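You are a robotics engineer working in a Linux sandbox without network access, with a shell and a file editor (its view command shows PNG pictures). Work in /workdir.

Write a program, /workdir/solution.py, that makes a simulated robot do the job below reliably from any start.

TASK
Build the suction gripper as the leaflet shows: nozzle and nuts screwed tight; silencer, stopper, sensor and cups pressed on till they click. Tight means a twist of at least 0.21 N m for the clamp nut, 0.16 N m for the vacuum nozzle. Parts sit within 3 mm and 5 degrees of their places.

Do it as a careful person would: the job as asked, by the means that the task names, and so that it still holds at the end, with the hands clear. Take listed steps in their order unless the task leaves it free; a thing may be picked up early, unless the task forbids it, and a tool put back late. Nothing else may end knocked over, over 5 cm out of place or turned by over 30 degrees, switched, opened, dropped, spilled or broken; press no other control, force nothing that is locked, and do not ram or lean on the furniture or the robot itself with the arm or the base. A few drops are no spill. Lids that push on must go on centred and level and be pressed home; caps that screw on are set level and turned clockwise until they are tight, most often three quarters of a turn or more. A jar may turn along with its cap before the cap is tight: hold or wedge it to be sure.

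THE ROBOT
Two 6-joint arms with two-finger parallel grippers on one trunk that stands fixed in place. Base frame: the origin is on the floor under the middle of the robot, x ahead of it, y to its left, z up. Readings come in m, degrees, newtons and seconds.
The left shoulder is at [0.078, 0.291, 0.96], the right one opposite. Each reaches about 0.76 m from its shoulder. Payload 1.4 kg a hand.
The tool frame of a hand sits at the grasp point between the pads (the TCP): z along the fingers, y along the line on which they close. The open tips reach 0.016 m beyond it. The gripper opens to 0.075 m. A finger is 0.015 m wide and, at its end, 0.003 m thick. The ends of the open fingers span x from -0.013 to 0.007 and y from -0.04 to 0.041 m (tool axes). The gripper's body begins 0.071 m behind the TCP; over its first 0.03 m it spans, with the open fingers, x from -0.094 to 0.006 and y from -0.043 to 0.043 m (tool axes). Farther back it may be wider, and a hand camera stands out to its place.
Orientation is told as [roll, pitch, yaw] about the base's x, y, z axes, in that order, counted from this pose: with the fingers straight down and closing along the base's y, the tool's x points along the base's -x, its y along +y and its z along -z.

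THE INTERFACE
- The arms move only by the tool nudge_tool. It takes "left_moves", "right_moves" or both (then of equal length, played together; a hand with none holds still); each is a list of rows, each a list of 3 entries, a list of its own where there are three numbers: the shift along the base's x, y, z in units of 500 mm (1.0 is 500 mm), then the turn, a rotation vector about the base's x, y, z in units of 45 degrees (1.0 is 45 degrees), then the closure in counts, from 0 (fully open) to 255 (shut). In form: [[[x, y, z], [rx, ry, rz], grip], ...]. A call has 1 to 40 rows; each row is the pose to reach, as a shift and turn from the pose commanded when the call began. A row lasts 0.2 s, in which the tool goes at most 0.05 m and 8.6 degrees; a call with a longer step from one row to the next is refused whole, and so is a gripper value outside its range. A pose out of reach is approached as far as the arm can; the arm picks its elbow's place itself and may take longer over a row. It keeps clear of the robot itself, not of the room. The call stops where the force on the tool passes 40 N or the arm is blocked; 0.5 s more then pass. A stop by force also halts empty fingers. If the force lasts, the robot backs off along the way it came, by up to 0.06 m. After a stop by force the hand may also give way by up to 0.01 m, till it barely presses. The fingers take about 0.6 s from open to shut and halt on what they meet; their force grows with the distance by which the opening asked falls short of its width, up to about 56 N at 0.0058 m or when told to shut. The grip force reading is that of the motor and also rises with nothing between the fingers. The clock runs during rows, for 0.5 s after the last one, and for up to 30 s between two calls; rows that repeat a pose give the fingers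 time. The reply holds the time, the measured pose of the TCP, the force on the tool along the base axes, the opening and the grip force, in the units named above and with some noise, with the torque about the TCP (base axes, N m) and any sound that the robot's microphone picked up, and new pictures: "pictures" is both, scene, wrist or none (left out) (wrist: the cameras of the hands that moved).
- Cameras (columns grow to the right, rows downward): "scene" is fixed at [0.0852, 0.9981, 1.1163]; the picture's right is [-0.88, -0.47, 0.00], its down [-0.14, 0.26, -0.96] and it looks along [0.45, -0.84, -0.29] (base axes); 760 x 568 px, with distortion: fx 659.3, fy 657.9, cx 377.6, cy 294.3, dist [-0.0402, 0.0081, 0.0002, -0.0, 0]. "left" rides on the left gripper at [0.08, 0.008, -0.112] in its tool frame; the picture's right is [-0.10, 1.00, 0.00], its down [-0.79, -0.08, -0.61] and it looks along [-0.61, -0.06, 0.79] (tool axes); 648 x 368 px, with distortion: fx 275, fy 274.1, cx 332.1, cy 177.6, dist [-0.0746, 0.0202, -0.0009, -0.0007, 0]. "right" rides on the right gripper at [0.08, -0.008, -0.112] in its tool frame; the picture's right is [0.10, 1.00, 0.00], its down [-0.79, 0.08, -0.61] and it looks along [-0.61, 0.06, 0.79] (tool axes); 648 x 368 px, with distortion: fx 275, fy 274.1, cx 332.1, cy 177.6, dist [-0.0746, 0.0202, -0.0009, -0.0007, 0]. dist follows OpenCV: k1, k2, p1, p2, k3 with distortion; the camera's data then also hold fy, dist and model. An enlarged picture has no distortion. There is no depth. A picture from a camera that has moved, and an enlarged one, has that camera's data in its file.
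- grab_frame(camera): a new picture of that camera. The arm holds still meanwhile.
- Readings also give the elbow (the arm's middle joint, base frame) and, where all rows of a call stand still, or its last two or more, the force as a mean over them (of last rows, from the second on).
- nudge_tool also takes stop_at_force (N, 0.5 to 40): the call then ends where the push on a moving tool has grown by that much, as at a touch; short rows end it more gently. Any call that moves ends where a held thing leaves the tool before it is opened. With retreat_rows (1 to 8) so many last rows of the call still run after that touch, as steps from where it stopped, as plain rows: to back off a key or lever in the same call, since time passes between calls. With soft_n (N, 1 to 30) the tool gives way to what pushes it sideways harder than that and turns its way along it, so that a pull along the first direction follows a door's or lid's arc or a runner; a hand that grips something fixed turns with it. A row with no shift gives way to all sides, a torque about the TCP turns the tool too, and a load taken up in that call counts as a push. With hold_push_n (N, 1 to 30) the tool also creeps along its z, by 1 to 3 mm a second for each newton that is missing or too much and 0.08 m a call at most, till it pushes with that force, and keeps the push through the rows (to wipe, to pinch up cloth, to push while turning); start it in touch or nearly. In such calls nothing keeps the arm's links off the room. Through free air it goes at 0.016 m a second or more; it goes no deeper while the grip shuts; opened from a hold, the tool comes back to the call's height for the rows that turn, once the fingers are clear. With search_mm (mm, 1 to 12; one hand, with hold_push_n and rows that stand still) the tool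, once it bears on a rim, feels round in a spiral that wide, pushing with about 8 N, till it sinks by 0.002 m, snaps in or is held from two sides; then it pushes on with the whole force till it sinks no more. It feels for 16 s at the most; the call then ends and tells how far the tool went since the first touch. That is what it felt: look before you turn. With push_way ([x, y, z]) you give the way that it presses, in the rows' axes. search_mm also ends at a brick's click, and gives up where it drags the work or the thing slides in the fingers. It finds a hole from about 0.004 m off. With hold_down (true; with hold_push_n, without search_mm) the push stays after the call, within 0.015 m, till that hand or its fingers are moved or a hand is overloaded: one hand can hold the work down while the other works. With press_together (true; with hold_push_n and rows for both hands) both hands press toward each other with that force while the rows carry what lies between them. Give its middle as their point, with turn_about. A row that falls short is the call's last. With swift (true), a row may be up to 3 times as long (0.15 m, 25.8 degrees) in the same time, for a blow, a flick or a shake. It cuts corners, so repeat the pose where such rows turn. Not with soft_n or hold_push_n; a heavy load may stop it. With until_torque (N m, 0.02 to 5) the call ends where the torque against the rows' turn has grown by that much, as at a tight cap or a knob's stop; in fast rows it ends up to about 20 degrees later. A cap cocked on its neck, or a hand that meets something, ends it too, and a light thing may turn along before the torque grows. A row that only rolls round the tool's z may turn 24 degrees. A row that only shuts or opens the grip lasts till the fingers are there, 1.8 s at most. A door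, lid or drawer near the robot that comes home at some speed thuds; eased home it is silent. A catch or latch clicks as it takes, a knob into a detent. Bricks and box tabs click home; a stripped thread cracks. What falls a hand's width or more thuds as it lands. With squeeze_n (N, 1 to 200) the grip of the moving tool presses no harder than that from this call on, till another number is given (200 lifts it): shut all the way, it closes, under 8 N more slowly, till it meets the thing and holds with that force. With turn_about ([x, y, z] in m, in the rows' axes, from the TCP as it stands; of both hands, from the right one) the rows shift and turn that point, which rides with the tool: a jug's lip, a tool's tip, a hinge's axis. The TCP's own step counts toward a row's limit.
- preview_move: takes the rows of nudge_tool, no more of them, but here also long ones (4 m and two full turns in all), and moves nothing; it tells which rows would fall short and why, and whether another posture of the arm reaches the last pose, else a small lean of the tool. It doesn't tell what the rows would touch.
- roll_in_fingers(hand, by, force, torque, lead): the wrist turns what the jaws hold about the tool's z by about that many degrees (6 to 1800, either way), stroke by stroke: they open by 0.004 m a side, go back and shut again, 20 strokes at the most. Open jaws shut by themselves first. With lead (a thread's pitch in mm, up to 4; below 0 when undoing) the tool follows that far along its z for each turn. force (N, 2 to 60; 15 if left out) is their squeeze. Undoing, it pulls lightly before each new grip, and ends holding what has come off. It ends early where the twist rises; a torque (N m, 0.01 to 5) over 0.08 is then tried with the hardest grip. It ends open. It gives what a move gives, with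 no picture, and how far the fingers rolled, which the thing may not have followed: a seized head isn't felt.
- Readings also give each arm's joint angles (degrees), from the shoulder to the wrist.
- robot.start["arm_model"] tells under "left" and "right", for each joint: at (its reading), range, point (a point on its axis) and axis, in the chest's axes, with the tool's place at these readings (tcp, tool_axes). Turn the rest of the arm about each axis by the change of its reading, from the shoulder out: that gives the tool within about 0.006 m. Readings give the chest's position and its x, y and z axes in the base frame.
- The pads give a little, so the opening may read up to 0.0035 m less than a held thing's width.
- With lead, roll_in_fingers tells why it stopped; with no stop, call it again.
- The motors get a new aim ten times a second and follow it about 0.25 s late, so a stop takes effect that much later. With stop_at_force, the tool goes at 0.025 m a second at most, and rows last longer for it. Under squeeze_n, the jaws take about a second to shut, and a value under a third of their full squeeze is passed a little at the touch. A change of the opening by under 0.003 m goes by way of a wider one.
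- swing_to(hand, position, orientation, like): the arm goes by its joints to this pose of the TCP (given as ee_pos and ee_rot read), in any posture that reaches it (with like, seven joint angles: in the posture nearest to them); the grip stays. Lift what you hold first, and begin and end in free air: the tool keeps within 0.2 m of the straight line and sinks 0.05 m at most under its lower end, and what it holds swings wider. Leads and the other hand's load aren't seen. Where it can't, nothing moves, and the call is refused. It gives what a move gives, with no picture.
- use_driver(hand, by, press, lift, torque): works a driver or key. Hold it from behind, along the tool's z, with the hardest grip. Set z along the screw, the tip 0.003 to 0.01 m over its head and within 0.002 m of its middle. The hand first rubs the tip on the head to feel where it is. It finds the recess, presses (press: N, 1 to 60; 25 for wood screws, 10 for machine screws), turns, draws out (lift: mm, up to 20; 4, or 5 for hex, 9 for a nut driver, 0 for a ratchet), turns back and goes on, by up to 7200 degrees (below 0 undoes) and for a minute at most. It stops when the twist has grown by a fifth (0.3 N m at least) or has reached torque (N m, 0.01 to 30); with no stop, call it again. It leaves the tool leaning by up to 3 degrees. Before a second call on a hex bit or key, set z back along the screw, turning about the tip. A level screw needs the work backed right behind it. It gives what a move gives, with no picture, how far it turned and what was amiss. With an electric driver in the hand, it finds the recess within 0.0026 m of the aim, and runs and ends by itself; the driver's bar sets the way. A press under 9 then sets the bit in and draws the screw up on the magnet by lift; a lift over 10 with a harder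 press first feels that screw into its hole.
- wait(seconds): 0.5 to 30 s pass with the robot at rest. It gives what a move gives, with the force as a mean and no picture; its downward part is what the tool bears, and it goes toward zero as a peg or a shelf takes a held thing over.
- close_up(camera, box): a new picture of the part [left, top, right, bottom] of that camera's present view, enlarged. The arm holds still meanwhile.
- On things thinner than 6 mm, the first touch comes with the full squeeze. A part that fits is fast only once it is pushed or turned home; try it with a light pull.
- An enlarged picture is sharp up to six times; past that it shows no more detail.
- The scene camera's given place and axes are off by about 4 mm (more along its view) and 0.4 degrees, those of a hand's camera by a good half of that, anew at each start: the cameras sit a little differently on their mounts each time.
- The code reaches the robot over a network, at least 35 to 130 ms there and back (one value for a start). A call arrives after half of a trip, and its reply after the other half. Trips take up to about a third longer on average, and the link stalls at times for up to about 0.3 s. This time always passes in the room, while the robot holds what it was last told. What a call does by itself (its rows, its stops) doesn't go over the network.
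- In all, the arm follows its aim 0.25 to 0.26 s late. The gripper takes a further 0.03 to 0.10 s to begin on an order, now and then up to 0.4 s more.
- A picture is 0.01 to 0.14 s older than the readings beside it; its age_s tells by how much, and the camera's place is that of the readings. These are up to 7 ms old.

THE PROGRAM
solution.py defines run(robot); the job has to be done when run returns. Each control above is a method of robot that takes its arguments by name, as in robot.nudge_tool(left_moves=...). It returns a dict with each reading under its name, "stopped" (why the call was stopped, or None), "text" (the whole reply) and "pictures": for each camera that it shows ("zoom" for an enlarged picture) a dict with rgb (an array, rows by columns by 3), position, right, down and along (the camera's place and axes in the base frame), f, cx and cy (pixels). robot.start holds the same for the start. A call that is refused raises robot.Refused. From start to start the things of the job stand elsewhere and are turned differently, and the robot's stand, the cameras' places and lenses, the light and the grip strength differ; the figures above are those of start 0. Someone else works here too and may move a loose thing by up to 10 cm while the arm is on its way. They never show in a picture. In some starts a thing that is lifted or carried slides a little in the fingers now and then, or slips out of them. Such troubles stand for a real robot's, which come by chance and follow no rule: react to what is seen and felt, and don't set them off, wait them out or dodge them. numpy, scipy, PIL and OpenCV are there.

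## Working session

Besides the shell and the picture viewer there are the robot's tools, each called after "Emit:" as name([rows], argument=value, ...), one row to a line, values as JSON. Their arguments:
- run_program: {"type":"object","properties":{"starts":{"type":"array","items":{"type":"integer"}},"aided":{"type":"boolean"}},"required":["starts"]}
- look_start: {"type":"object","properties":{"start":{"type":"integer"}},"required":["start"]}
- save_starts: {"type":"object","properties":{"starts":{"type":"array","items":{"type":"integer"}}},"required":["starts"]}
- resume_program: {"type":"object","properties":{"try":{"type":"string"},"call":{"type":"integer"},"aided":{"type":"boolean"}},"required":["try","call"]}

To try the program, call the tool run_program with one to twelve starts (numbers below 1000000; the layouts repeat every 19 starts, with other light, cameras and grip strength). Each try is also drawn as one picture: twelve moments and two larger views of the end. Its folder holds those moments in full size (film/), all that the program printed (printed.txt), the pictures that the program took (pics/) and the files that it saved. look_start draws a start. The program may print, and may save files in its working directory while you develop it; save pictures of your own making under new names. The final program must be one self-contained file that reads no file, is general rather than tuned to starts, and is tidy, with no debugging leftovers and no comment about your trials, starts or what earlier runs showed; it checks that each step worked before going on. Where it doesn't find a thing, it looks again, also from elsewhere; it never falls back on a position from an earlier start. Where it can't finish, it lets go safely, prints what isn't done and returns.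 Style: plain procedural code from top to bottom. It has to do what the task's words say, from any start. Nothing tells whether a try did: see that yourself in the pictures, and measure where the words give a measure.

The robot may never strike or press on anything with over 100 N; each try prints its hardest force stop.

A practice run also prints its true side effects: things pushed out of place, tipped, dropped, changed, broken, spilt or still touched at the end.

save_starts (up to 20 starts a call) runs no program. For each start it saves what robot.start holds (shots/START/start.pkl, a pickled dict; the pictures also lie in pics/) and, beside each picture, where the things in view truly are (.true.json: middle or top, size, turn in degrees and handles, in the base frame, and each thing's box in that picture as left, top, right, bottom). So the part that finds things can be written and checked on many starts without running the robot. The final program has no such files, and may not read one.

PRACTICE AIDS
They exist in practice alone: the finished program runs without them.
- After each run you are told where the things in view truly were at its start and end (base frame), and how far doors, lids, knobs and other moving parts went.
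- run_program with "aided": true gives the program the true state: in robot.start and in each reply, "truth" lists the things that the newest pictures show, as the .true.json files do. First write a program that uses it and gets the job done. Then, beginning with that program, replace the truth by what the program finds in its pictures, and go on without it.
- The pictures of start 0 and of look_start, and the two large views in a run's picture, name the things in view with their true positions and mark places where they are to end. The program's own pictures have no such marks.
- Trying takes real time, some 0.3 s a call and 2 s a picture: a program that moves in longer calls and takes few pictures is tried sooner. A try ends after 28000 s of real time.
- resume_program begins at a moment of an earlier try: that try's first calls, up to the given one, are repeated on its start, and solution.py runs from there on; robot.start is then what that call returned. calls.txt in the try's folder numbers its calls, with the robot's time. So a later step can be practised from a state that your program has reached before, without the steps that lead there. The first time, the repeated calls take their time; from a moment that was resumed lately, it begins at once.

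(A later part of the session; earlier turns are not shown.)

Emit:
run_program(starts=[107,108,61,65,66,67,68,71,74,64,73,62])

```text
start 107: the program ran to its end; ended at 3522 s after 1832 calls; force stops 0; side effects: none; picture: runs/027_start107/film.png
truly, at the start (base frame, m): hub plate middle [0.515, 0.256, 0.759], turned -90.0 degrees; long arm middle [0.622, 0.561, 0.76], turned -10.0 degrees; long arm middle [0.402, 0.574, 0.76], turned -28.0 degrees; short arm middle [0.454, 0.487, 0.76], turned -173.0 degrees; short arm middle [0.63, 0.321, 0.76], turned 84.0 degrees; clamp nut middle [0.327, 0.408, 0.747], turned -106.0 degrees; suction cup middle [0.658, 0.217, 0.753], turned -166.0 degrees; clamp nut middle [0.514, 0.438, 0.747], turned -98.0 degrees; suction cup middle [0.743, -0.09, 0.753], turned -75.0 degrees; clamp nut middle [0.392, 0.199, 0.747], turned -78.0 degrees; suction cup middle [0.49, -0.184, 0.753], turned 14.0 degrees; clamp nut middle [0.394, 0.304, 0.747], turned 2.0 degrees; suction cup middle [0.598, -0.254, 0.753], turned 163.0 degrees; vacuum nozzle middle [0.348, -0.136, 0.757], turned -47.0 degrees; silencer middle [0.429, -0.164, 0.752], turned 172.0 degrees; sheet sensor middle [0.319, 0.101, 0.769], turned 121.0 degrees
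truly, at the end (base frame, m): hub plate middle [0.459, 0.281, 0.759], turned -94.0 degrees; long arm middle [0.527, 0.367, 0.772], turned 51.0 degrees; long arm middle [0.404, 0.376, 0.772], turned 122.0 degrees; short arm middle [0.401, 0.194, 0.772], turned -129.0 degrees; short arm middle [0.506, 0.187, 0.772], turned -59.0 degrees; clamp nut middle [0.429, 0.335, 0.773], turned -117.0 degrees; suction cup middle [0.379, 0.416, 0.795], turned -131.0 degrees; clamp nut middle [0.422, 0.219, 0.773], turned 179.0 degrees; suction cup middle [0.557, 0.404, 0.795], turned -100.0 degrees; clamp nut middle [0.497, 0.33, 0.773], turned -89.0 degrees; suction cup middle [0.381, 0.169, 0.795], turned 48.0 degrees; clamp nut middle [0.489, 0.215, 0.773], turned -30.0 degrees; suction cup middle [0.523, 0.159, 0.795], turned -89.0 degrees; vacuum nozzle middle [0.459, 0.275, 0.769], turned -78.0 degrees; silencer middle [0.459, 0.275, 0.791], turned -129.0 degrees; sheet sensor middle [0.422, 0.277, 0.771], turned 150.0 degrees
The suction gripper is built.
troubles 2

start 108: the program ran to its end; ended at 3442 s after 1792 calls; force stops 0; side effects: none; picture: runs/027_start108/film.png
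truly, at the start (base frame, m): hub plate middle [0.615, 0.083, 0.759], turned -99.0 degrees; long arm middle [0.737, 0.369, 0.76], turned -136.0 degrees; long arm middle [0.424, 0.212, 0.76], turned 0.0 degrees; short arm middle [0.61, 0.328, 0.76], turned -58.0 degrees; short arm middle [0.384, 0.044, 0.76], turned 70.0 degrees; clamp nut middle [0.48, 0.071, 0.747], turned 111.0 degrees; suction cup middle [0.417, -0.131, 0.753], turned 58.0 degrees; clamp nut middle [0.412, 0.304, 0.747], turned -126.0 degrees; suction cup middle [0.428, -0.428, 0.753], turned -179.0 degrees; clamp nut middle [0.455, 0.124, 0.747], turned 106.0 degrees; suction cup middle [0.476, -0.347, 0.755], turned 175.0 degrees; clamp nut middle [0.545, -0.234, 0.747], turned 1.0 degrees; suction cup middle [0.383, -0.262, 0.753], turned 165.0 degrees; vacuum nozzle middle [0.803, -0.344, 0.757], turned 101.0 degrees; silencer middle [0.564, -0.372, 0.752], turned 79.0 degrees; sheet sensor middle [0.572, -0.172, 0.769], turned -76.0 degrees
truly, at the end (base frame, m): hub plate middle [0.455, 0.242, 0.759], turned -88.0 degrees; long arm middle [0.391, 0.33, 0.772], turned 128.0 degrees; long arm middle [0.513, 0.335, 0.772], turned 57.0 degrees; short arm middle [0.51, 0.153, 0.772], turned -53.0 degrees; short arm middle [0.405, 0.15, 0.772], turned -124.0 degrees; clamp nut middle [0.488, 0.295, 0.773], turned 86.0 degrees; suction cup middle [0.387, 0.123, 0.795], turned 85.0 degrees; clamp nut middle [0.42, 0.293, 0.773], turned -132.0 degrees; suction cup middle [0.529, 0.127, 0.795], turned -98.0 degrees; clamp nut middle [0.491, 0.179, 0.773], turned 72.0 degrees; suction cup middle [0.539, 0.374, 0.795], turned 1.0 degrees; clamp nut middle [0.423, 0.177, 0.773], turned 16.0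 degrees; suction cup middle [0.362, 0.368, 0.795], turned -94.0 degrees; vacuum nozzle middle [0.455, 0.236, 0.769], turned -77.0 degrees; silencer middle [0.455, 0.236, 0.791], turned 71.0 degrees; sheet sensor middle [0.418, 0.235, 0.771], turned 5.0 degrees
The suction gripper is built.
troubles 0

start 61: the program ran to its end; ended at 3228 s after 1644 calls; force stops 0; side effects: none; picture: runs/027_start61/film.png
truly, at the start (base frame, m): hub plate middle [0.567, 0.177, 0.759], turned 8.0 degrees; long arm middle [0.712, 0.494, 0.76], turned -166.0 degrees; long arm middle [0.489, 0.424, 0.76], turned 117.0 degrees; short arm middle [0.365, 0.349, 0.76], turned 82.0 degrees; short arm middle [0.348, 0.547, 0.76], turned 99.0 degrees; clamp nut middle [0.404, 0.44, 0.747], turned -133.0 degrees; suction cup middle [0.68, -0.136, 0.753], turned -15.0 degrees; clamp nut middle [0.649, 0.336, 0.747], turned 38.0 degrees; suction cup middle [0.447, 0.034, 0.753], turned -178.0 degrees; clamp nut middle [0.361, -0.227, 0.747], turned 42.0 degrees; suction cup middle [0.344, -0.156, 0.753], turned -19.0 degrees; clamp nut middle [0.353, 0.164, 0.747], turned 174.0 degrees; suction cup middle [0.7, -0.297, 0.753], turned 147.0 degrees; vacuum nozzle middle [0.689, -0.055, 0.757], turned -45.0 degrees; silencer middle [0.54, -0.271, 0.752], turned 131.0 degrees; sheet sensor middle [0.493, -0.227, 0.769], turned -145.0 degrees
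truly, at the end (base frame, m): hub plate middle [0.441, 0.248, 0.759], turned 60.0 degrees; long arm middle [0.343, 0.201, 0.772], turned -155.0 degrees; long arm middle [0.448, 0.138, 0.772], turned -86.0 degrees; short arm middle [0.442, 0.353, 0.772], turned 95.0 degrees; short arm middle [0.533, 0.3, 0.772], turned 24.0 degrees; clamp nut middle [0.503, 0.286, 0.773], turned -166.0 degrees; suction cup middle [0.452, 0.091, 0.795], turned 15.0 degrees; clamp nut middle [0.445, 0.186, 0.773], turned -43.0 degrees; suction cup middle [0.299, 0.181, 0.795], turned -143.0 degrees; clamp nut middle [0.445, 0.32, 0.773], turned 82.0 degrees; suction cup middle [0.439, 0.385, 0.795], turned 56.0 degrees; clamp nut middle [0.386, 0.22, 0.773], turned 161.0 degrees; suction cup middle [0.562, 0.313, 0.795], turned -125.0 degrees; vacuum nozzle middle [0.445, 0.253, 0.769], turned -5.0 degrees; silencer middle [0.445, 0.253, 0.791], turned -111.0 degrees; sheet sensor middle [0.476, 0.234, 0.771], turned -70.0 degrees
The suction gripper is built.
troubles 2

start 65: the program ran to its end; ended at 3059 s after 1607 calls; force stops 0; side effects: none; picture: runs/027_start65/film.png
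truly, at the start (base frame, m): hub plate middle [0.407, 0.048, 0.759], turned -88.0 degrees; long arm middle [0.497, 0.291, 0.76], turned 21.0 degrees; long arm middle [0.394, 0.407, 0.76], turned -103.0 degrees; short arm middle [0.296, 0.35, 0.76], turned -133.0 degrees; short arm middle [0.327, 0.22, 0.76], turned 148.0 degrees; clamp nut middle [0.618, 0.152, 0.747], turned -56.0 degrees; suction cup middle [0.354, -0.112, 0.753], turned -166.0 degrees; clamp nut middle [0.262, 0.085, 0.747], turned 46.0 degrees; suction cup middle [0.412, -0.358, 0.753], turned 151.0 degrees; clamp nut middle [0.278, -0.032, 0.747], turned -41.0 degrees; suction cup middle [0.586, -0.246, 0.753], turned -111.0 degrees; clamp nut middle [0.422, -0.158, 0.747], turned 0.0 degrees; suction cup middle [0.246, -0.195, 0.753], turned -25.0 degrees; vacuum nozzle middle [0.586, -0.048, 0.757], turned -51.0 degrees; silencer middle [0.563, 0.024, 0.752], turned -40.0 degrees; sheet sensor middle [0.534, -0.113, 0.769], turned -27.0 degrees
truly, at the end (base frame, m): hub plate middle [0.376, 0.027, 0.759], turned -86.0 degrees; long arm middle [0.429, 0.122, 0.772], turned 59.0 degrees; long arm middle [0.308, 0.113, 0.772], turned 130.0 degrees; short arm middle [0.435, -0.059, 0.772], turned -51.0 degrees; short arm middle [0.33, -0.068, 0.772], turned -121.0 degrees; clamp nut middle [0.406, 0.081, 0.773], turned -93.0 degrees; suction cup middle [0.456, -0.084, 0.795], turned 134.0 degrees; clamp nut middle [0.415, -0.034, 0.773], turned 16.0 degrees; suction cup middle [0.453, 0.163, 0.795], turned -107.0 degrees; clamp nut middle [0.338, 0.076, 0.773], turned -84.0 degrees; suction cup middle [0.277, 0.149, 0.795], turned -47.0 degrees; clamp nut middle [0.347, -0.04, 0.773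], turned 21.0 degrees; suction cup middle [0.314, -0.096, 0.795], turned -16.0 degrees; vacuum nozzle middle [0.376, 0.021, 0.769], turned -37.0 degrees; silencer middle [0.376, 0.021, 0.791], turned -47.0 degrees; sheet sensor middle [0.339, 0.018, 0.771], turned -44.0 degrees
The suction gripper is built.
troubles 0

start 66: the program ran to its end; ended at 4042 s after 2134 calls; force stops 0; side effects: none; picture: runs/027_start66/film.png
truly, at the start (base frame, m): hub plate middle [0.445, 0.245, 0.759], turned 175.0 degrees; long arm middle [0.671, 0.542, 0.76], turned 89.0 degrees; long arm middle [0.292, 0.416, 0.76], turned 26.0 degrees; short arm middle [0.423, 0.501, 0.76], turned -148.0 degrees; short arm middle [0.577, 0.398, 0.76], turned -77.0 degrees; clamp nut middle [0.546, 0.5, 0.747], turned 173.0 degrees; suction cup middle [0.616, -0.214, 0.753], turned -1.0 degrees; clamp nut middle [0.451, 0.379, 0.747], turned 12.0 degrees; suction cup middle [0.436, 0.001, 0.753], turned -23.0 degrees; clamp nut middle [0.574, 0.051, 0.747], turned -30.0 degrees; suction cup middle [0.41, 0.118, 0.753], turned -99.0 degrees; clamp nut middle [0.504, 0.046, 0.747], turned 96.0 degrees; suction cup middle [0.423, -0.155, 0.753], turned -73.0 degrees; vacuum nozzle middle [0.633, 0.119, 0.757], turned -92.0 degrees; silencer middle [0.695, -0.133, 0.752], turned 92.0 degrees; sheet sensor middle [0.349, 0.097, 0.769], turned -33.0 degrees
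truly, at the end (base frame, m): hub plate middle [0.447, 0.246, 0.759], turned 174.0 degrees; long arm middle [0.543, 0.298, 0.772], turned 29.0 degrees; long arm middle [0.531, 0.177, 0.772], turned -40.0 degrees; short arm middle [0.362, 0.308, 0.772], turned 139.0 degrees; short arm middle [0.351, 0.203, 0.772], turned -151.0 degrees; clamp nut middle [0.502, 0.275, 0.773], turned -136.0 degrees; suction cup middle [0.616, -0.214, 0.753], turned -1.0 degrees; clamp nut middle [0.495, 0.207, 0.773], turned -28.0 degrees; suction cup middle [0.436, 0.001, 0.753], turned -23.0 degrees; clamp nut middle [0.38, 0.219, 0.773], turned -47.0 degrees; suction cup middle [0.41, 0.118, 0.753], turned -99.0 degrees; clamp nut middle [0.386, 0.286, 0.773], turned 150.0 degrees; suction cup middle [0.423, -0.155, 0.753], turned -73.0 degrees; vacuum nozzle middle [0.441, 0.247, 0.769], turned -79.0 degrees; silencer middle [0.301, -0.117, 0.752], turned 124.0 degrees; sheet sensor middle [0.349, 0.097, 0.769], turned -33.0 degrees
Not done: silencer, stopper, sensor, cup, cup, cup, cup
troubles 17

start 67: the program ran to its end; ended at 3116 s after 1655 calls; force stops 0; side effects: none; picture: runs/027_start67/film.png
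truly, at the start (base frame, m): hub plate middle [0.609, 0.037, 0.759], turned 98.0 degrees; long arm middle [0.436, 0.172, 0.76], turned -33.0 degrees; long arm middle [0.581, 0.336, 0.76], turned 88.0 degrees; short arm middle [0.457, 0.425, 0.76], turned 67.0 degrees; short arm middle [0.387, 0.247, 0.76], turned -178.0 degrees; clamp nut middle [0.476, 0.084, 0.747], turned 148.0 degrees; suction cup middle [0.487, -0.138, 0.753], turned -30.0 degrees; clamp nut middle [0.532, 0.386, 0.747], turned -18.0 degrees; suction cup middle [0.746, -0.215, 0.753], turned -38.0 degrees; clamp nut middle [0.357, -0.096, 0.747], turned 43.0 degrees; suction cup middle [0.493, -0.222, 0.753], turned 86.0 degrees; clamp nut middle [0.368, 0.094, 0.747], turned -164.0 degrees; suction cup middle [0.546, -0.298, 0.753], turned -114.0 degrees; vacuum nozzle middle [0.404, -0.284, 0.757], turned -60.0 degrees; silencer middle [0.316, -0.045, 0.752], turned 34.0 degrees; sheet sensor middle [0.482, -0.068, 0.769], turned 76.0 degrees
truly, at the end (base frame, m): hub plate middle [0.433, 0.179, 0.759], turned 112.0 degrees; long arm middle [0.409, 0.073, 0.772], turned -103.0 degrees; long arm middle [0.523, 0.117, 0.772], turned -34.0 degrees; short arm middle [0.448, 0.283, 0.772], turned 77.0 degrees; short arm middle [0.351, 0.244, 0.772], turned 146.0 degrees; clamp nut middle [0.483, 0.144, 0.773], turned 131.0 degrees; suction cup middle [0.456, 0.315, 0.795], turned 48.0 degrees; clamp nut middle [0.42, 0.119, 0.773], turned -62.0 degrees; suction cup middle [0.562, 0.091, 0.795], turned 25.0 degrees; clamp nut middle [0.441, 0.251, 0.773], turned 1.0 degrees; suction cup middle [0.398, 0.026, 0.795], turned 124.0 degrees; clamp nut middle [0.378, 0.226, 0.773], turned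 147.0 degrees; suction cup middle [0.324, 0.262, 0.795], turned 39.0 degrees; vacuum nozzle middle [0.43, 0.185, 0.769], turned 51.0 degrees; silencer middle [0.43, 0.185, 0.791], turned 66.0 degrees; sheet sensor middle [0.465, 0.199, 0.771], turned 141.0 degrees
The suction gripper is built.
troubles 1

start 68: the program ran to its end; ended at 3653 s after 1898 calls; force stops 0; side effects: none; picture: runs/027_start68/film.png
truly, at the start (base frame, m): hub plate middle [0.612, 0.125, 0.759], turned -88.0 degrees; long arm middle [0.568, 0.275, 0.76], turned 7.0 degrees; long arm middle [0.524, 0.481, 0.76], turned 122.0 degrees; short arm middle [0.341, 0.498, 0.76], turned 61.0 degrees; short arm middle [0.368, 0.176, 0.76], turned 156.0 degrees; clamp nut middle [0.55, 0.392, 0.747], turned 96.0 degrees; suction cup middle [0.52, -0.188, 0.753], turned -57.0 degrees; clamp nut middle [0.461, 0.335, 0.747], turned 90.0 degrees; suction cup middle [0.536, -0.055, 0.753], turned -177.0 degrees; clamp nut middle [0.493, -0.257, 0.747], turned -92.0 degrees; suction cup middle [0.751, -0.293, 0.753], turned -98.0 degrees; clamp nut middle [0.357, -0.09, 0.747], turned -71.0 degrees; suction cup middle [0.528, -0.354, 0.753], turned -39.0 degrees; vacuum nozzle middle [0.645, -0.342, 0.757], turned -16.0 degrees; silencer middle [0.484, -0.053, 0.752], turned 152.0 degrees; sheet sensor middle [0.478, -0.113, 0.749], turned -89.0 degrees
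truly, at the end (base frame, m): hub plate middle [0.456, 0.185, 0.759], turned -104.0 degrees; long arm middle [0.537, 0.258, 0.772], turned 41.0 degrees; long arm middle [0.418, 0.287, 0.772], turned 111.0 degrees; short arm middle [0.485, 0.084, 0.772], turned -69.0 degrees; short arm middle [0.383, 0.109, 0.772], turned -139.0 degrees; clamp nut middle [0.474, 0.114, 0.773], turned -19.0 degrees; suction cup middle [0.401, 0.331, 0.795], turned -4.0 degrees; clamp nut middle [0.502, 0.227, 0.773], turned 62.0 degrees; suction cup middle [0.573, 0.289, 0.795], turned -138.0 degrees; clamp nut middle [0.408, 0.13, 0.773], turned -82.0 degrees; suction cup middle [0.359, 0.088, 0.795], turned -93.0 degrees; clamp nut middle [0.436, 0.243, 0.773], turned -117.0 degrees; suction cup middle [0.497, 0.054, 0.795], turned 8.0 degrees; vacuum nozzle middle [0.455, 0.179, 0.769], turned 74.0 degrees; silencer middle [0.455, 0.179, 0.791], turned 140.0 degrees; sheet sensor middle [0.419, 0.188, 0.771], turned -13.0 degrees
The suction gripper is built.
troubles 7

start 71: the program ran to its end; ended at 3005 s after 1522 calls; force stops 0; side effects: none; picture: runs/027_start71/film.png
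truly, at the start (base frame, m): hub plate middle [0.428, -0.058, 0.759], turned 89.0 degrees; long arm middle [0.55, 0.181, 0.76], turned 10.0 degrees; long arm middle [0.396, 0.12, 0.76], turned -3.0 degrees; short arm middle [0.513, 0.317, 0.76], turned 72.0 degrees; short arm middle [0.272, 0.048, 0.76], turned 7.0 degrees; clamp nut middle [0.531, 0.116, 0.747], turned 55.0 degrees; suction cup middle [0.588, -0.081, 0.753], turned -44.0 degrees; clamp nut middle [0.242, -0.301, 0.747], turned -50.0 degrees; suction cup middle [0.337, -0.451, 0.753], turned 84.0 degrees; clamp nut middle [0.418, -0.297, 0.747], turned -40.0 degrees; suction cup middle [0.239, -0.152, 0.753], turned 57.0 degrees; clamp nut middle [0.262, -0.089, 0.747], turned -145.0 degrees; suction cup middle [0.443, -0.396, 0.753], turned 92.0 degrees; vacuum nozzle middle [0.743, -0.316, 0.757], turned -7.0 degrees; silencer middle [0.304, -0.042, 0.752], turned 27.0 degrees; sheet sensor middle [0.551, -0.181, 0.769], turned 44.0 degrees
truly, at the end (base frame, m): hub plate middle [0.388, -0.094, 0.759], turned 75.0 degrees; long arm middle [0.424, -0.198, 0.772], turned -70.0 degrees; long arm middle [0.306, -0.166, 0.772], turned -140.0 degrees; short arm middle [0.463, -0.02, 0.772], turned 39.0 degrees; short arm middle [0.361, 0.007, 0.772], turned 110.0 degrees; clamp nut middle [0.438, -0.041, 0.773], turned 23.0 degrees; suction cup middle [0.488, 0.0, 0.795], turned -32.0 degrees; clamp nut middle [0.342, -0.135, 0.773], turned -32.0 degrees; suction cup middle [0.27, -0.197, 0.795], turned 134.0 degrees; clamp nut middle [0.408, -0.153, 0.773], turned -14.0 degrees; suction cup middle [0.35, 0.038, 0.795], turned -3.0 degrees; clamp nut middle [0.372, -0.023, 0.773], turned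 -137.0 degrees; suction cup middle [0.441, -0.242, 0.795], turned 113.0 degrees; vacuum nozzle middle [0.39, -0.088, 0.769], turned 10.0 degrees; silencer middle [0.39, -0.088, 0.791], turned 22.0 degrees; sheet sensor middle [0.426, -0.098, 0.771], turned 121.0 degrees
The suction gripper is built.
troubles 0

start 74: the program ran to its end; ended at 3035 s after 1580 calls; force stops 0; side effects: none; picture: runs/027_start74/film.png
truly, at the start (base frame, m): hub plate middle [0.531, 0.03, 0.759], turned 90.0 degrees; long arm middle [0.69, 0.204, 0.76], turned -149.0 degrees; long arm middle [0.568, 0.34, 0.76], turned -156.0 degrees; short arm middle [0.383, 0.229, 0.76], turned -29.0 degrees; short arm middle [0.34, 0.336, 0.76], turned 99.0 degrees; clamp nut middle [0.513, 0.201, 0.747], turned -47.0 degrees; suction cup middle [0.406, -0.097, 0.753], turned -23.0 degrees; clamp nut middle [0.367, -0.015, 0.747], turned 114.0 degrees; suction cup middle [0.29, -0.251, 0.753], turned -95.0 degrees; clamp nut middle [0.305, 0.068, 0.747], turned 47.0 degrees; suction cup middle [0.291, -0.369, 0.753], turned -145.0 degrees; clamp nut middle [0.32, -0.089, 0.747], turned 101.0 degrees; suction cup middle [0.531, -0.251, 0.754], turned 99.0 degrees; vacuum nozzle middle [0.652, -0.214, 0.757], turned 89.0 degrees; silencer middle [0.571, -0.149, 0.752], turned 20.0 degrees; sheet sensor middle [0.478, -0.258, 0.769], turned 118.0 degrees
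truly, at the end (base frame, m): hub plate middle [0.384, 0.074, 0.759], turned 147.0 degrees; long arm middle [0.493, 0.076, 0.772], turned 2.0 degrees; long arm middle [0.426, -0.027, 0.772], turned -68.0 degrees; short arm middle [0.336, 0.167, 0.772], turned 112.0 degrees; short arm middle [0.279, 0.079, 0.772], turned -177.0 degrees; clamp nut middle [0.446, 0.074, 0.773], turned -62.0 degrees; suction cup middle [0.324, 0.197, 0.795], turned 0.0 degrees; clamp nut middle [0.311, 0.08, 0.773], turned 167.0 degrees; suction cup middle [0.444, -0.071, 0.795], turned -122.0 degrees; clamp nut middle [0.348, 0.137, 0.773], turned 42.0 degrees; suction cup middle [0.246, 0.077, 0.795], turned -71.0 degrees; clamp nut middle [0.409, 0.017, 0.773], turned 67.0 degrees; suction cup middle [0.54, 0.078, 0.795], turned 83.0 degrees; vacuum nozzle middle [0.378, 0.077, 0.769], turned 127.0 degrees; silencer middle [0.378, 0.077, 0.791], turned 57.0 degrees; sheet sensor middle [0.398, 0.108, 0.771], turned 165.0 degrees
The suction gripper is built.
troubles 1

start 64: the program ran to its end; ended at 3252 s after 1705 calls; force stops 0; side effects: none; picture: runs/027_start64/film.png
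truly, at the start (base frame, m): hub plate middle [0.557, 0.081, 0.759], turned 22.0 degrees; long arm middle [0.737, 0.327, 0.76], turned -17.0 degrees; long arm middle [0.381, 0.285, 0.76], turned -59.0 degrees; short arm middle [0.623, 0.308, 0.76], turned 94.0 degrees; short arm middle [0.542, 0.441, 0.76], turned 112.0 degrees; clamp nut middle [0.391, -0.016, 0.747], turned -172.0 degrees; suction cup middle [0.471, -0.092, 0.753], turned 19.0 degrees; clamp nut middle [0.534, -0.137, 0.747], turned 146.0 degrees; suction cup middle [0.392, -0.322, 0.753], turned -130.0 degrees; clamp nut middle [0.561, 0.292, 0.747], turned -154.0 degrees; suction cup middle [0.545, -0.207, 0.753], turned -154.0 degrees; clamp nut middle [0.381, -0.108, 0.747], turned 161.0 degrees; suction cup middle [0.549, -0.299, 0.753], turned -69.0 degrees; vacuum nozzle middle [0.477, -0.359, 0.757], turned 28.0 degrees; silencer middle [0.717, -0.056, 0.752], turned 94.0 degrees; sheet sensor middle [0.623, -0.078, 0.769], turned 180.0 degrees
truly, at the end (base frame, m): hub plate middle [0.444, 0.178, 0.759], turned 90.0 degrees; long arm middle [0.505, 0.087, 0.772], turned -55.0 degrees; short arm middle [0.496, 0.269, 0.772], turned 55.0 degrees; short arm middle [0.391, 0.269, 0.772], turned 125.0 degrees; clamp nut middle [0.478, 0.126, 0.773], turned 165.0 degrees; suction cup middle [0.372, 0.295, 0.795], turned 65.0 degrees; clamp nut middle [0.41, 0.126, 0.773], turned 160.0 degrees; suction cup middle [0.356, 0.048, 0.795], turned -134.0 degrees; suction cup middle [0.515, 0.295, 0.795], turned -114.0 degrees; clamp nut middle [0.477, 0.242, 0.773], turned -146.0 degrees; suction cup middle [0.532, 0.048, 0.795], turned -33.0 degrees; vacuum nozzle middle [0.443, 0.184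, 0.769], turned 29.0 degrees; sheet sensor middle [0.48, 0.184, 0.771], turned -142.0 degrees; blanking stopper middle [0.406, 0.184, 0.754], turned 104.0 degrees
The suction gripper is built.
troubles 1

start 73: the program ran to its end; ended at 4166 s after 1764 calls; force stops 0; side effects: none; picture: runs/027_start73/film.png
truly, at the start (base frame, m): hub plate middle [0.482, 0.06, 0.759], turned -15.0 degrees; long arm middle [0.621, 0.253, 0.76], turned 103.0 degrees; long arm middle [0.486, 0.43, 0.76], turned -153.0 degrees; short arm middle [0.757, 0.341, 0.76], turned -126.0 degrees; short arm middle [0.371, 0.242, 0.76], turned 25.0 degrees; clamp nut middle [0.487, 0.291, 0.747], turned 157.0 degrees; suction cup middle [0.691, -0.434, 0.753], turned 19.0 degrees; clamp nut middle [0.465, 0.35, 0.747], turned 132.0 degrees; suction cup middle [0.433, -0.379, 0.753], turned 0.0 degrees; clamp nut middle [0.418, -0.088, 0.747], turned 81.0 degrees; suction cup middle [0.634, -0.089, 0.753], turned 11.0 degrees; clamp nut middle [0.476, -0.124, 0.747], turned 104.0 degrees; suction cup middle [0.347, -0.176, 0.753], turned -50.0 degrees; vacuum nozzle middle [0.662, -0.18, 0.757], turned 60.0 degrees; silencer middle [0.526, -0.159, 0.752], turned -18.0 degrees; sheet sensor middle [0.376, -0.326, 0.769], turned 125.0 degrees
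truly, at the end (base frame, m): hub plate middle [0.405, 0.115, 0.759], turned -89.0 degrees; long arm middle [0.621, 0.253, 0.76], turned 103.0 degrees; long arm middle [0.486, 0.43, 0.76], turned -153.0 degrees; short arm middle [0.393, 0.512, 0.76], turned -99.0 degrees; short arm middle [0.37, 0.29, 0.76], turned -20.0 degrees; clamp nut middle [0.359, 0.383, 0.747], turned -179.0 degrees; suction cup middle [0.691, -0.434, 0.753], turned 19.0 degrees; clamp nut middle [0.465, 0.35, 0.747], turned 132.0 degrees; suction cup middle [0.433, -0.379, 0.753], turned 0.0 degrees; clamp nut middle [0.418, -0.088, 0.747], turned 81.0 degrees; suction cup middle [0.634, -0.089, 0.753], turned 11.0 degrees; clamp nut middle [0.476, -0.124, 0.747], turned 104.0 degrees; suction cup middle [0.347, -0.176, 0.753], turned -50.0 degrees; vacuum nozzle middle [0.427, 0.13, 0.766], turned 154.0 degrees; silencer middle [0.526, -0.159, 0.752], turned -18.0 degrees; sheet sensor middle [0.376, -0.326, 0.769], turned 125.0 degrees
Not done: nozzle, long, long, short, short, nut, nut, nut, nut, silencer, stopper, sensor, cup, cup, cup, cup
troubles 16

start 62: the program ran to its end; ended at 3231 s after 1732 calls; force stops 0; side effects: none; picture: runs/027_start62/film.png
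truly, at the start (base frame, m): hub plate middle [0.594, 0.015, 0.759], turned -90.0 degrees; long arm middle [0.692, 0.378, 0.76], turned -97.0 degrees; long arm middle [0.439, 0.332, 0.76], turned 104.0 degrees; short arm middle [0.543, 0.255, 0.76], turned -54.0 degrees; short arm middle [0.412, 0.486, 0.76], turned -113.0 degrees; clamp nut middle [0.537, 0.156, 0.747], turned 3.0 degrees; suction cup middle [0.549, -0.26, 0.753], turned 86.0 degrees; clamp nut middle [0.468, -0.029, 0.747], turned -71.0 degrees; suction cup middle [0.51, -0.378, 0.753], turned -112.0 degrees; clamp nut middle [0.33, 0.241, 0.747], turned -11.0 degrees; suction cup middle [0.47, -0.278, 0.753], turned 118.0 degrees; clamp nut middle [0.493, -0.159, 0.747], turned 46.0 degrees; suction cup middle [0.322, -0.201, 0.753], turned 105.0 degrees; vacuum nozzle middle [0.458, 0.04, 0.757], turned 143.0 degrees; silencer middle [0.315, 0.006, 0.752], turned -154.0 degrees; sheet sensor middle [0.442, 0.219, 0.769], turned -3.0 degrees
truly, at the end (base frame, m): hub plate middle [0.397, 0.021, 0.759], turned -97.0 degrees; long arm middle [0.468, 0.104, 0.772], turned 48.0 degrees; long arm middle [0.347, 0.118, 0.772], turned 118.0 degrees; short arm middle [0.438, -0.075, 0.772], turned -62.0 degrees; short arm middle [0.334, -0.062, 0.772], turned -132.0 degrees; clamp nut middle [0.369, 0.077, 0.773], turned -165.0 degrees; suction cup middle [0.324, 0.16, 0.795], turned 141.0 degrees; clamp nut middle [0.355, -0.038, 0.773], turned -42.0 degrees; suction cup middle [0.5, 0.139, 0.795], turned -27.0 degrees; clamp nut middle [0.437, 0.068, 0.773], turned -41.0 degrees; suction cup middle [0.453, -0.104, 0.795], turned 144.0 degrees; clamp nut middle [0.423, -0.047, 0.773], turned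 52.0 degrees; suction cup middle [0.312, -0.087, 0.795], turned 120.0 degrees; vacuum nozzle middle [0.396, 0.015, 0.769], turned 93.0 degrees; silencer middle [0.396, 0.015, 0.791], turned -152.0 degrees; sheet sensor middle [0.359, 0.019, 0.771], turned -2.0 degrees
The suction gripper is built.
troubles 0
```

```bash
cd /workdir; for d in runs/027_*; do echo "$d: $(grep TROUBLE $d/trace.txt | cut -d' ' -f1,4- | cut -c1-70 | head -7 | tr '\n' ';')"; done; cat tools/t.sh; n=$(grep -n TROUBLE runs/027_start73/trace.txt | head -1 | cut -d: -f1); sed -n "$((n-32)),$((n+10))p" runs/027_start73/trace.txt | cut -c1-120
```

```text
runs/027_start107: 262 the cup is no longer where it was;276 the cup lies differently than planned;
runs/027_start108: 
runs/027_start61: 417 the long lies differently than planned;422 the long lies differently than planned;
runs/027_start62: 
runs/027_start64: 481 the short is no longer where it was;
runs/027_start65: 
runs/027_start66: 157 the nozzle is no longer where it was;1237 the silencer lies differently than planned;1285 the silencer did not click;1347 the silencer did not click;1413 the silencer did not click;1471 the silencer did not click;1542 the silencer did not click;
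runs/027_start67: 1463 out of the left arm's reach;
runs/027_start68: 122 the short is no longer where it was;787 the nut lies differently than planned;1452 the stopper did not click;1500 the stopper did not click;1549 the stopper did not click;1601 the stopper did not click;1860 the cup lies differently than planned;
runs/027_start71: 
runs/027_start73: 273 the nozzle is not on its seat;374 no nozzle is to be seen;479 no nozzle is to be seen;577 no nozzle is to be seen;669 no nozzle is to be seen;766 no nozzle is to be seen;868 no nozzle is to be seen;
runs/027_start74: 351 the long is no longer where it was;
#!/bin/bash
# t.sh run_start from to [width]
awk -v a=$2 -v b=$3 '$1>=a && $1<=b' /workdir/runs/${1/s/_start}/trace.txt | tr -s ' ' | cut -d' ' -f1,3- | cut -c1-${4:-110} | grep -v " aim \|checkpoint\| stand \|patches" | uniq | awk '/ at \[/{printf " >%s", $0; next}{printf "\n%s",$0}' | sed -E "s/ >[0-9]+ at \[ ?([^ ]+ [^ ]+ [^ ]+)[^]]*\]/ (\1)/g; s/([0-9]\.[0-9])[0-9]([] )])/\1\2/4g; s/'(hand|lean|rank)': //g"; echo
232 489s   at [ 1.28  1.45 15.83 -0.21  0.63  0.06]
233 492s   at [-2.13 -2.05  2.83 -1.28  1.53  0.07]
233 492s   at [-2.13 -2.05  2.83 -1.28  1.53  0.07]
234 494s   at [-2.22 -3.55 -1.45 -0.84  0.78  0.03]
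234 494s   at [-2.22 -3.55 -1.45 -0.84  0.78  0.03]
234 494s   at [-2.22 -3.55 -1.45 -0.84  0.78  0.03]
234 494s   at [-2.22 -3.55 -1.45 -0.84  0.78  0.03]
234 494s   at [-2.22 -3.55 -1.45 -0.84  0.78  0.03]
235 494s   aim 0.75 [-0.3  -0.16  0.18  0.19  0.05  0.06]
236 494s   in hand 0.34 [-0.75 -0.5   0.03 -0.2  -0.54  0.45]
236 494s   thread [ 3.39 -1.91 -1.61] 1.3
239 499s   in hand 0.35 [ 2.    0.    0.06  0.04  0.7  -0.09]
240 499s   aim 0.79 [-1.56 -1.41  0.01  0.08  0.03 -0.11]
252 515s   aim 0.79 [ 0.55 -0.56 -0.06  0.07  0.03 -0.05]
253 517s   from [-0. -0.  0.]
253 517s   at [ 1.11  1.53 15.57 -0.04  0.35  0.07]
254 519s   at [-2.63 -2.42  1.81 -1.19  1.35  0.08]
254 519s   at [-2.63 -2.42  1.81 -1.19  1.35  0.08]
255 521s   at [-1.11 -0.93  2.3  -0.26  0.26 -0.  ]
255 521s   at [-1.11 -0.93  2.3  -0.26  0.26 -0.  ]
255 521s   at [-1.11 -0.93  2.3  -0.26  0.26 -0.  ]
255 521s   at [-1.11 -0.93  2.3  -0.26  0.26 -0.  ]
255 521s   at [-1.11 -0.93  2.3  -0.26  0.26 -0.  ]
256 521s   aim 0.72 [-0.57  0.46 -0.15  0.15  0.04  0.04]
257 521s   in hand 0.37 [-0.34  0.07 -0.04  0.03 -0.84 -0.07]
257 521s   thread [ 1.12 -0.42  2.66] 0.4
265 539s   seen assembly 0.63 [ 0.09  0.07 -0.84 -0.05  0.01 -0.02]
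266 539s   inspect nozzle 0.14 [-0.02 -0.09  7.34  0.   -0.    0.  ]
268 545s   seen assembly 0.54 [ 0.34  0.28  0.67 -0.07  0.01 -0.02]
269 545s   inspect nozzle 0.03 [ 0.03  0.01  5.85 -0.    0.   -0.  ]
272 552s   seen assembly 0.67 [-0.07 -0.49 -0.31 -0.   -0.04  0.24]
273 552s   inspect nozzle 0.22 [-0.01  0.13  9.73 -0.01 -0.   -0.  ]
273 552s TROUBLE the nozzle is not on its seat
280 565s patches nozzle [0.54 0.54 0.52 0.52 0.5  0.49 0.46 0.42 0.42 0.41 0.31 0.31]
284 576s   try nozzle [ 0.72 -0.21  0.76] 0.32 tilt 89
286 580s   try nozzle [ 0.59 -0.24  0.76] 0.28 tilt 94
288 584s   try nozzle [ 0.4  -0.26  0.76] 0.35 tilt 179
290 588s   try nozzle [ 0.4  -0.15  0.76] 0.35 tilt 92
293 598s   try nozzle [0.7  0.17 0.76] 0.37 tilt 86
296 608s   try nozzle [ 0.59 -0.16  0.76] 0.32 tilt 91
298 612s   try nozzle [ 0.71 -0.13  0.76] 0.32 tilt 88
302 622s   try nozzle [0.34 0.21 0.76] 0.32 tilt 78
304 628s   try nozzle [0.47 0.2  0.76] 0.38 tilt 179
```

```bash
cd /workdir && tools/t.sh 027s73 150 232; cat tools/multi.py; grep -n "in hand" runs/027_start73/trace.txt | cut -c1-60 | tail -8
```

```text
150 seen assembly 0.94 [-0.19 -1.25 0.2 -0.0 0.0 27.3]
150 slid 11 [ 1.75 -3.33 0.26 0. 0. 26.9]
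150 pick hub [0.39 0.09 0.74] {'left', None, None} -20.8
153 seen assembly 0.94 [-0.08 -1.1 0.11 -0.0 -0.0 -0.2]
155 seen assembly 0.92 [-0.4 -0.07 0.12 -0.0 -0.0 -0.0]
158 width 9.1 [ 0.39 0.52 0.46 -0.4 -0.0 0.5]
166 seen assembly 0.88 [-1.11 -0.79 0.2 -0.0 -0.0 4.0]
166 slid 11 [-2.86 -2.6 0.21 0. 0. 3.62]
166 bring nut to [0.36 0.38] yaw 20 tilt 0 cost 2.3
166 pick nut [0.49 0.29 0.74] {'left', 0, 0} 0.6
169 seen nut 0.87 [ 0.13 0.69 0.1 -0. 0.0 -3.4]
171 seen nut 0.82 [ 0.41 -0.65 -0.4 0.0 0.0 2.4]
174 width 26.3 [ 0.58 0.46 -0.6 -0.13 -0.2 0.1]
176 in hand 0.80 [-0.2 -0.07 0.52 0.0 1.0 -0.0]
183 seen nut 0.91 [ 0.13 1.61 -0.1 -0.0 0.0 -2.2]
183 bring short to [0.4 0.54] yaw -100 tilt 0 cost 17.1
183 pick short [0.78 0.36 0.74] {'left', 50, 2} 7.6
186 seen short 0.88 [-2.14 -3.32 0.5 -0.1 0.2 -1.0]
188 seen short 0.74 [ 2.43 0.19 -1.6 0.0 0.1 1.0]
190 seen short 0.77 [ 0.94 -0.51 -0.4 0.0 0.0 0.0]
193 width 15.1 [-0.09 0.48 -1.3 -0.43 -0.4 -0.0]
196 in hand 0.77 [-0.44 0.24 -0.5 -0.4 0.6 -0.0]
203 seen short 0.88 [-3.53 -0.43 2.4 0. 0.1 -1.5]
204 pick nozzle [ 0.66 -0.19 0.74] {'right', 28, 0} 8.2
208 seen nozzle 0.85 [ 0.24 0.81 0.0 -0.0 -0.0 -0. ]
210 seen nozzle 0.79 [ 0.02 1.02 -0.7 -0.0 -0.0 0. ]
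212 seen nozzle 0.87 [-0.94 0.24 -3.9 -0.0 0.0 0. ]
216 width 26.3 [ 1.76 -0.62 5.63 0.2 -0.1 0.1]
220 seen assembly 0.80 [-0.21 -0.27 0.6 0.0 -0.0 0.1 ]
221 in hand 0.36 [ 1.8 -0.18 0.62 -0.0 0.7 0.1 ]
224 in hand 0.38 [-1.62 -0.31 -0.2 -0.1 0.9 0.3]
232 from [0. 0. 0.] (1.28 1.45 15.83)
# multi.py run:call,run:call ... cols scale [crop]  (suffix r = raw)
exec(open('/workdir/tools/env.py').read())
a=sys.argv[1:]; cols=int(a[1]); k=float(a[2]); ims=[]; cache={}
for it in a[0].split(','):
    if ':' in it: run,it=it.split(':')
    raw=it.endswith('r'); i=int(it.rstrip('r'))
    if run not in cache: cache={run:load_log(run.replace('s','_start'))}
    l=cache[run][i]; F=l[2].get('fits')
    if F and not raw:
        for f in F:
            if f.get('shape'): SHAPES['assembly']=SHAPES['hub']+[dict(p,frame=T@p['frame']) for kk,T in f['shape'] for p in SHAPES[kk]]
        im=overlay(pic_of_fit(l,F[0]),[(f['kind'],f['T']) for f in F[-2:]],k,'',F[-1]['others']); t='%s:%d '%(run[3:],i)+' '.join('%.2f'%f['quality'] for f in F[-2:])
    else: im=Image.fromarray(cv2.resize(read_rgb(l[2]['pictures']['zoom']),None,fx=k,fy=k,interpolation=cv2.INTER_AREA)); t='%s:%d'%(run[3:],i)
    im=np.array(im)
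    if len(a)>3: w=int(im.shape[0]*float(a[3])/2); im=np.ascontiguousarray(im[:,im.shape[1]//2-w:im.shape[1]//2+w])
    cv2.putText(im,t,(3,12),0,.45,(255,255,255),3);cv2.putText(im,t,(3,12),0,.45,(0,0,160)); ims.append(Image.fromarray(im))
mont(ims,'/tmp/m.png',cols)
39:126 294s   in hand 0.62 [-0.16  0.07  0.13 -0.3  -0.36 -0
60:176 396s   in hand 0.80 [-0.2  -0.07  0.52  0.06  1.01 -0
68:196 430s   in hand 0.77 [-0.44  0.24 -0.52 -0.45  0.67 -0
77:221 472s   in hand 0.36 [ 1.8  -0.18  0.62 -0.04  0.76  0
78:224 480s   in hand 0.38 [-1.62 -0.31 -0.24 -0.15  0.97  0
91:236 494s   in hand 0.34 [-0.75 -0.5   0.03 -0.2  -0.54  0
93:239 499s   in hand 0.35 [ 2.    0.    0.06  0.04  0.7  -0
106:257 521s   in hand 0.37 [-0.34  0.07 -0.04  0.03 -0.84 -
```

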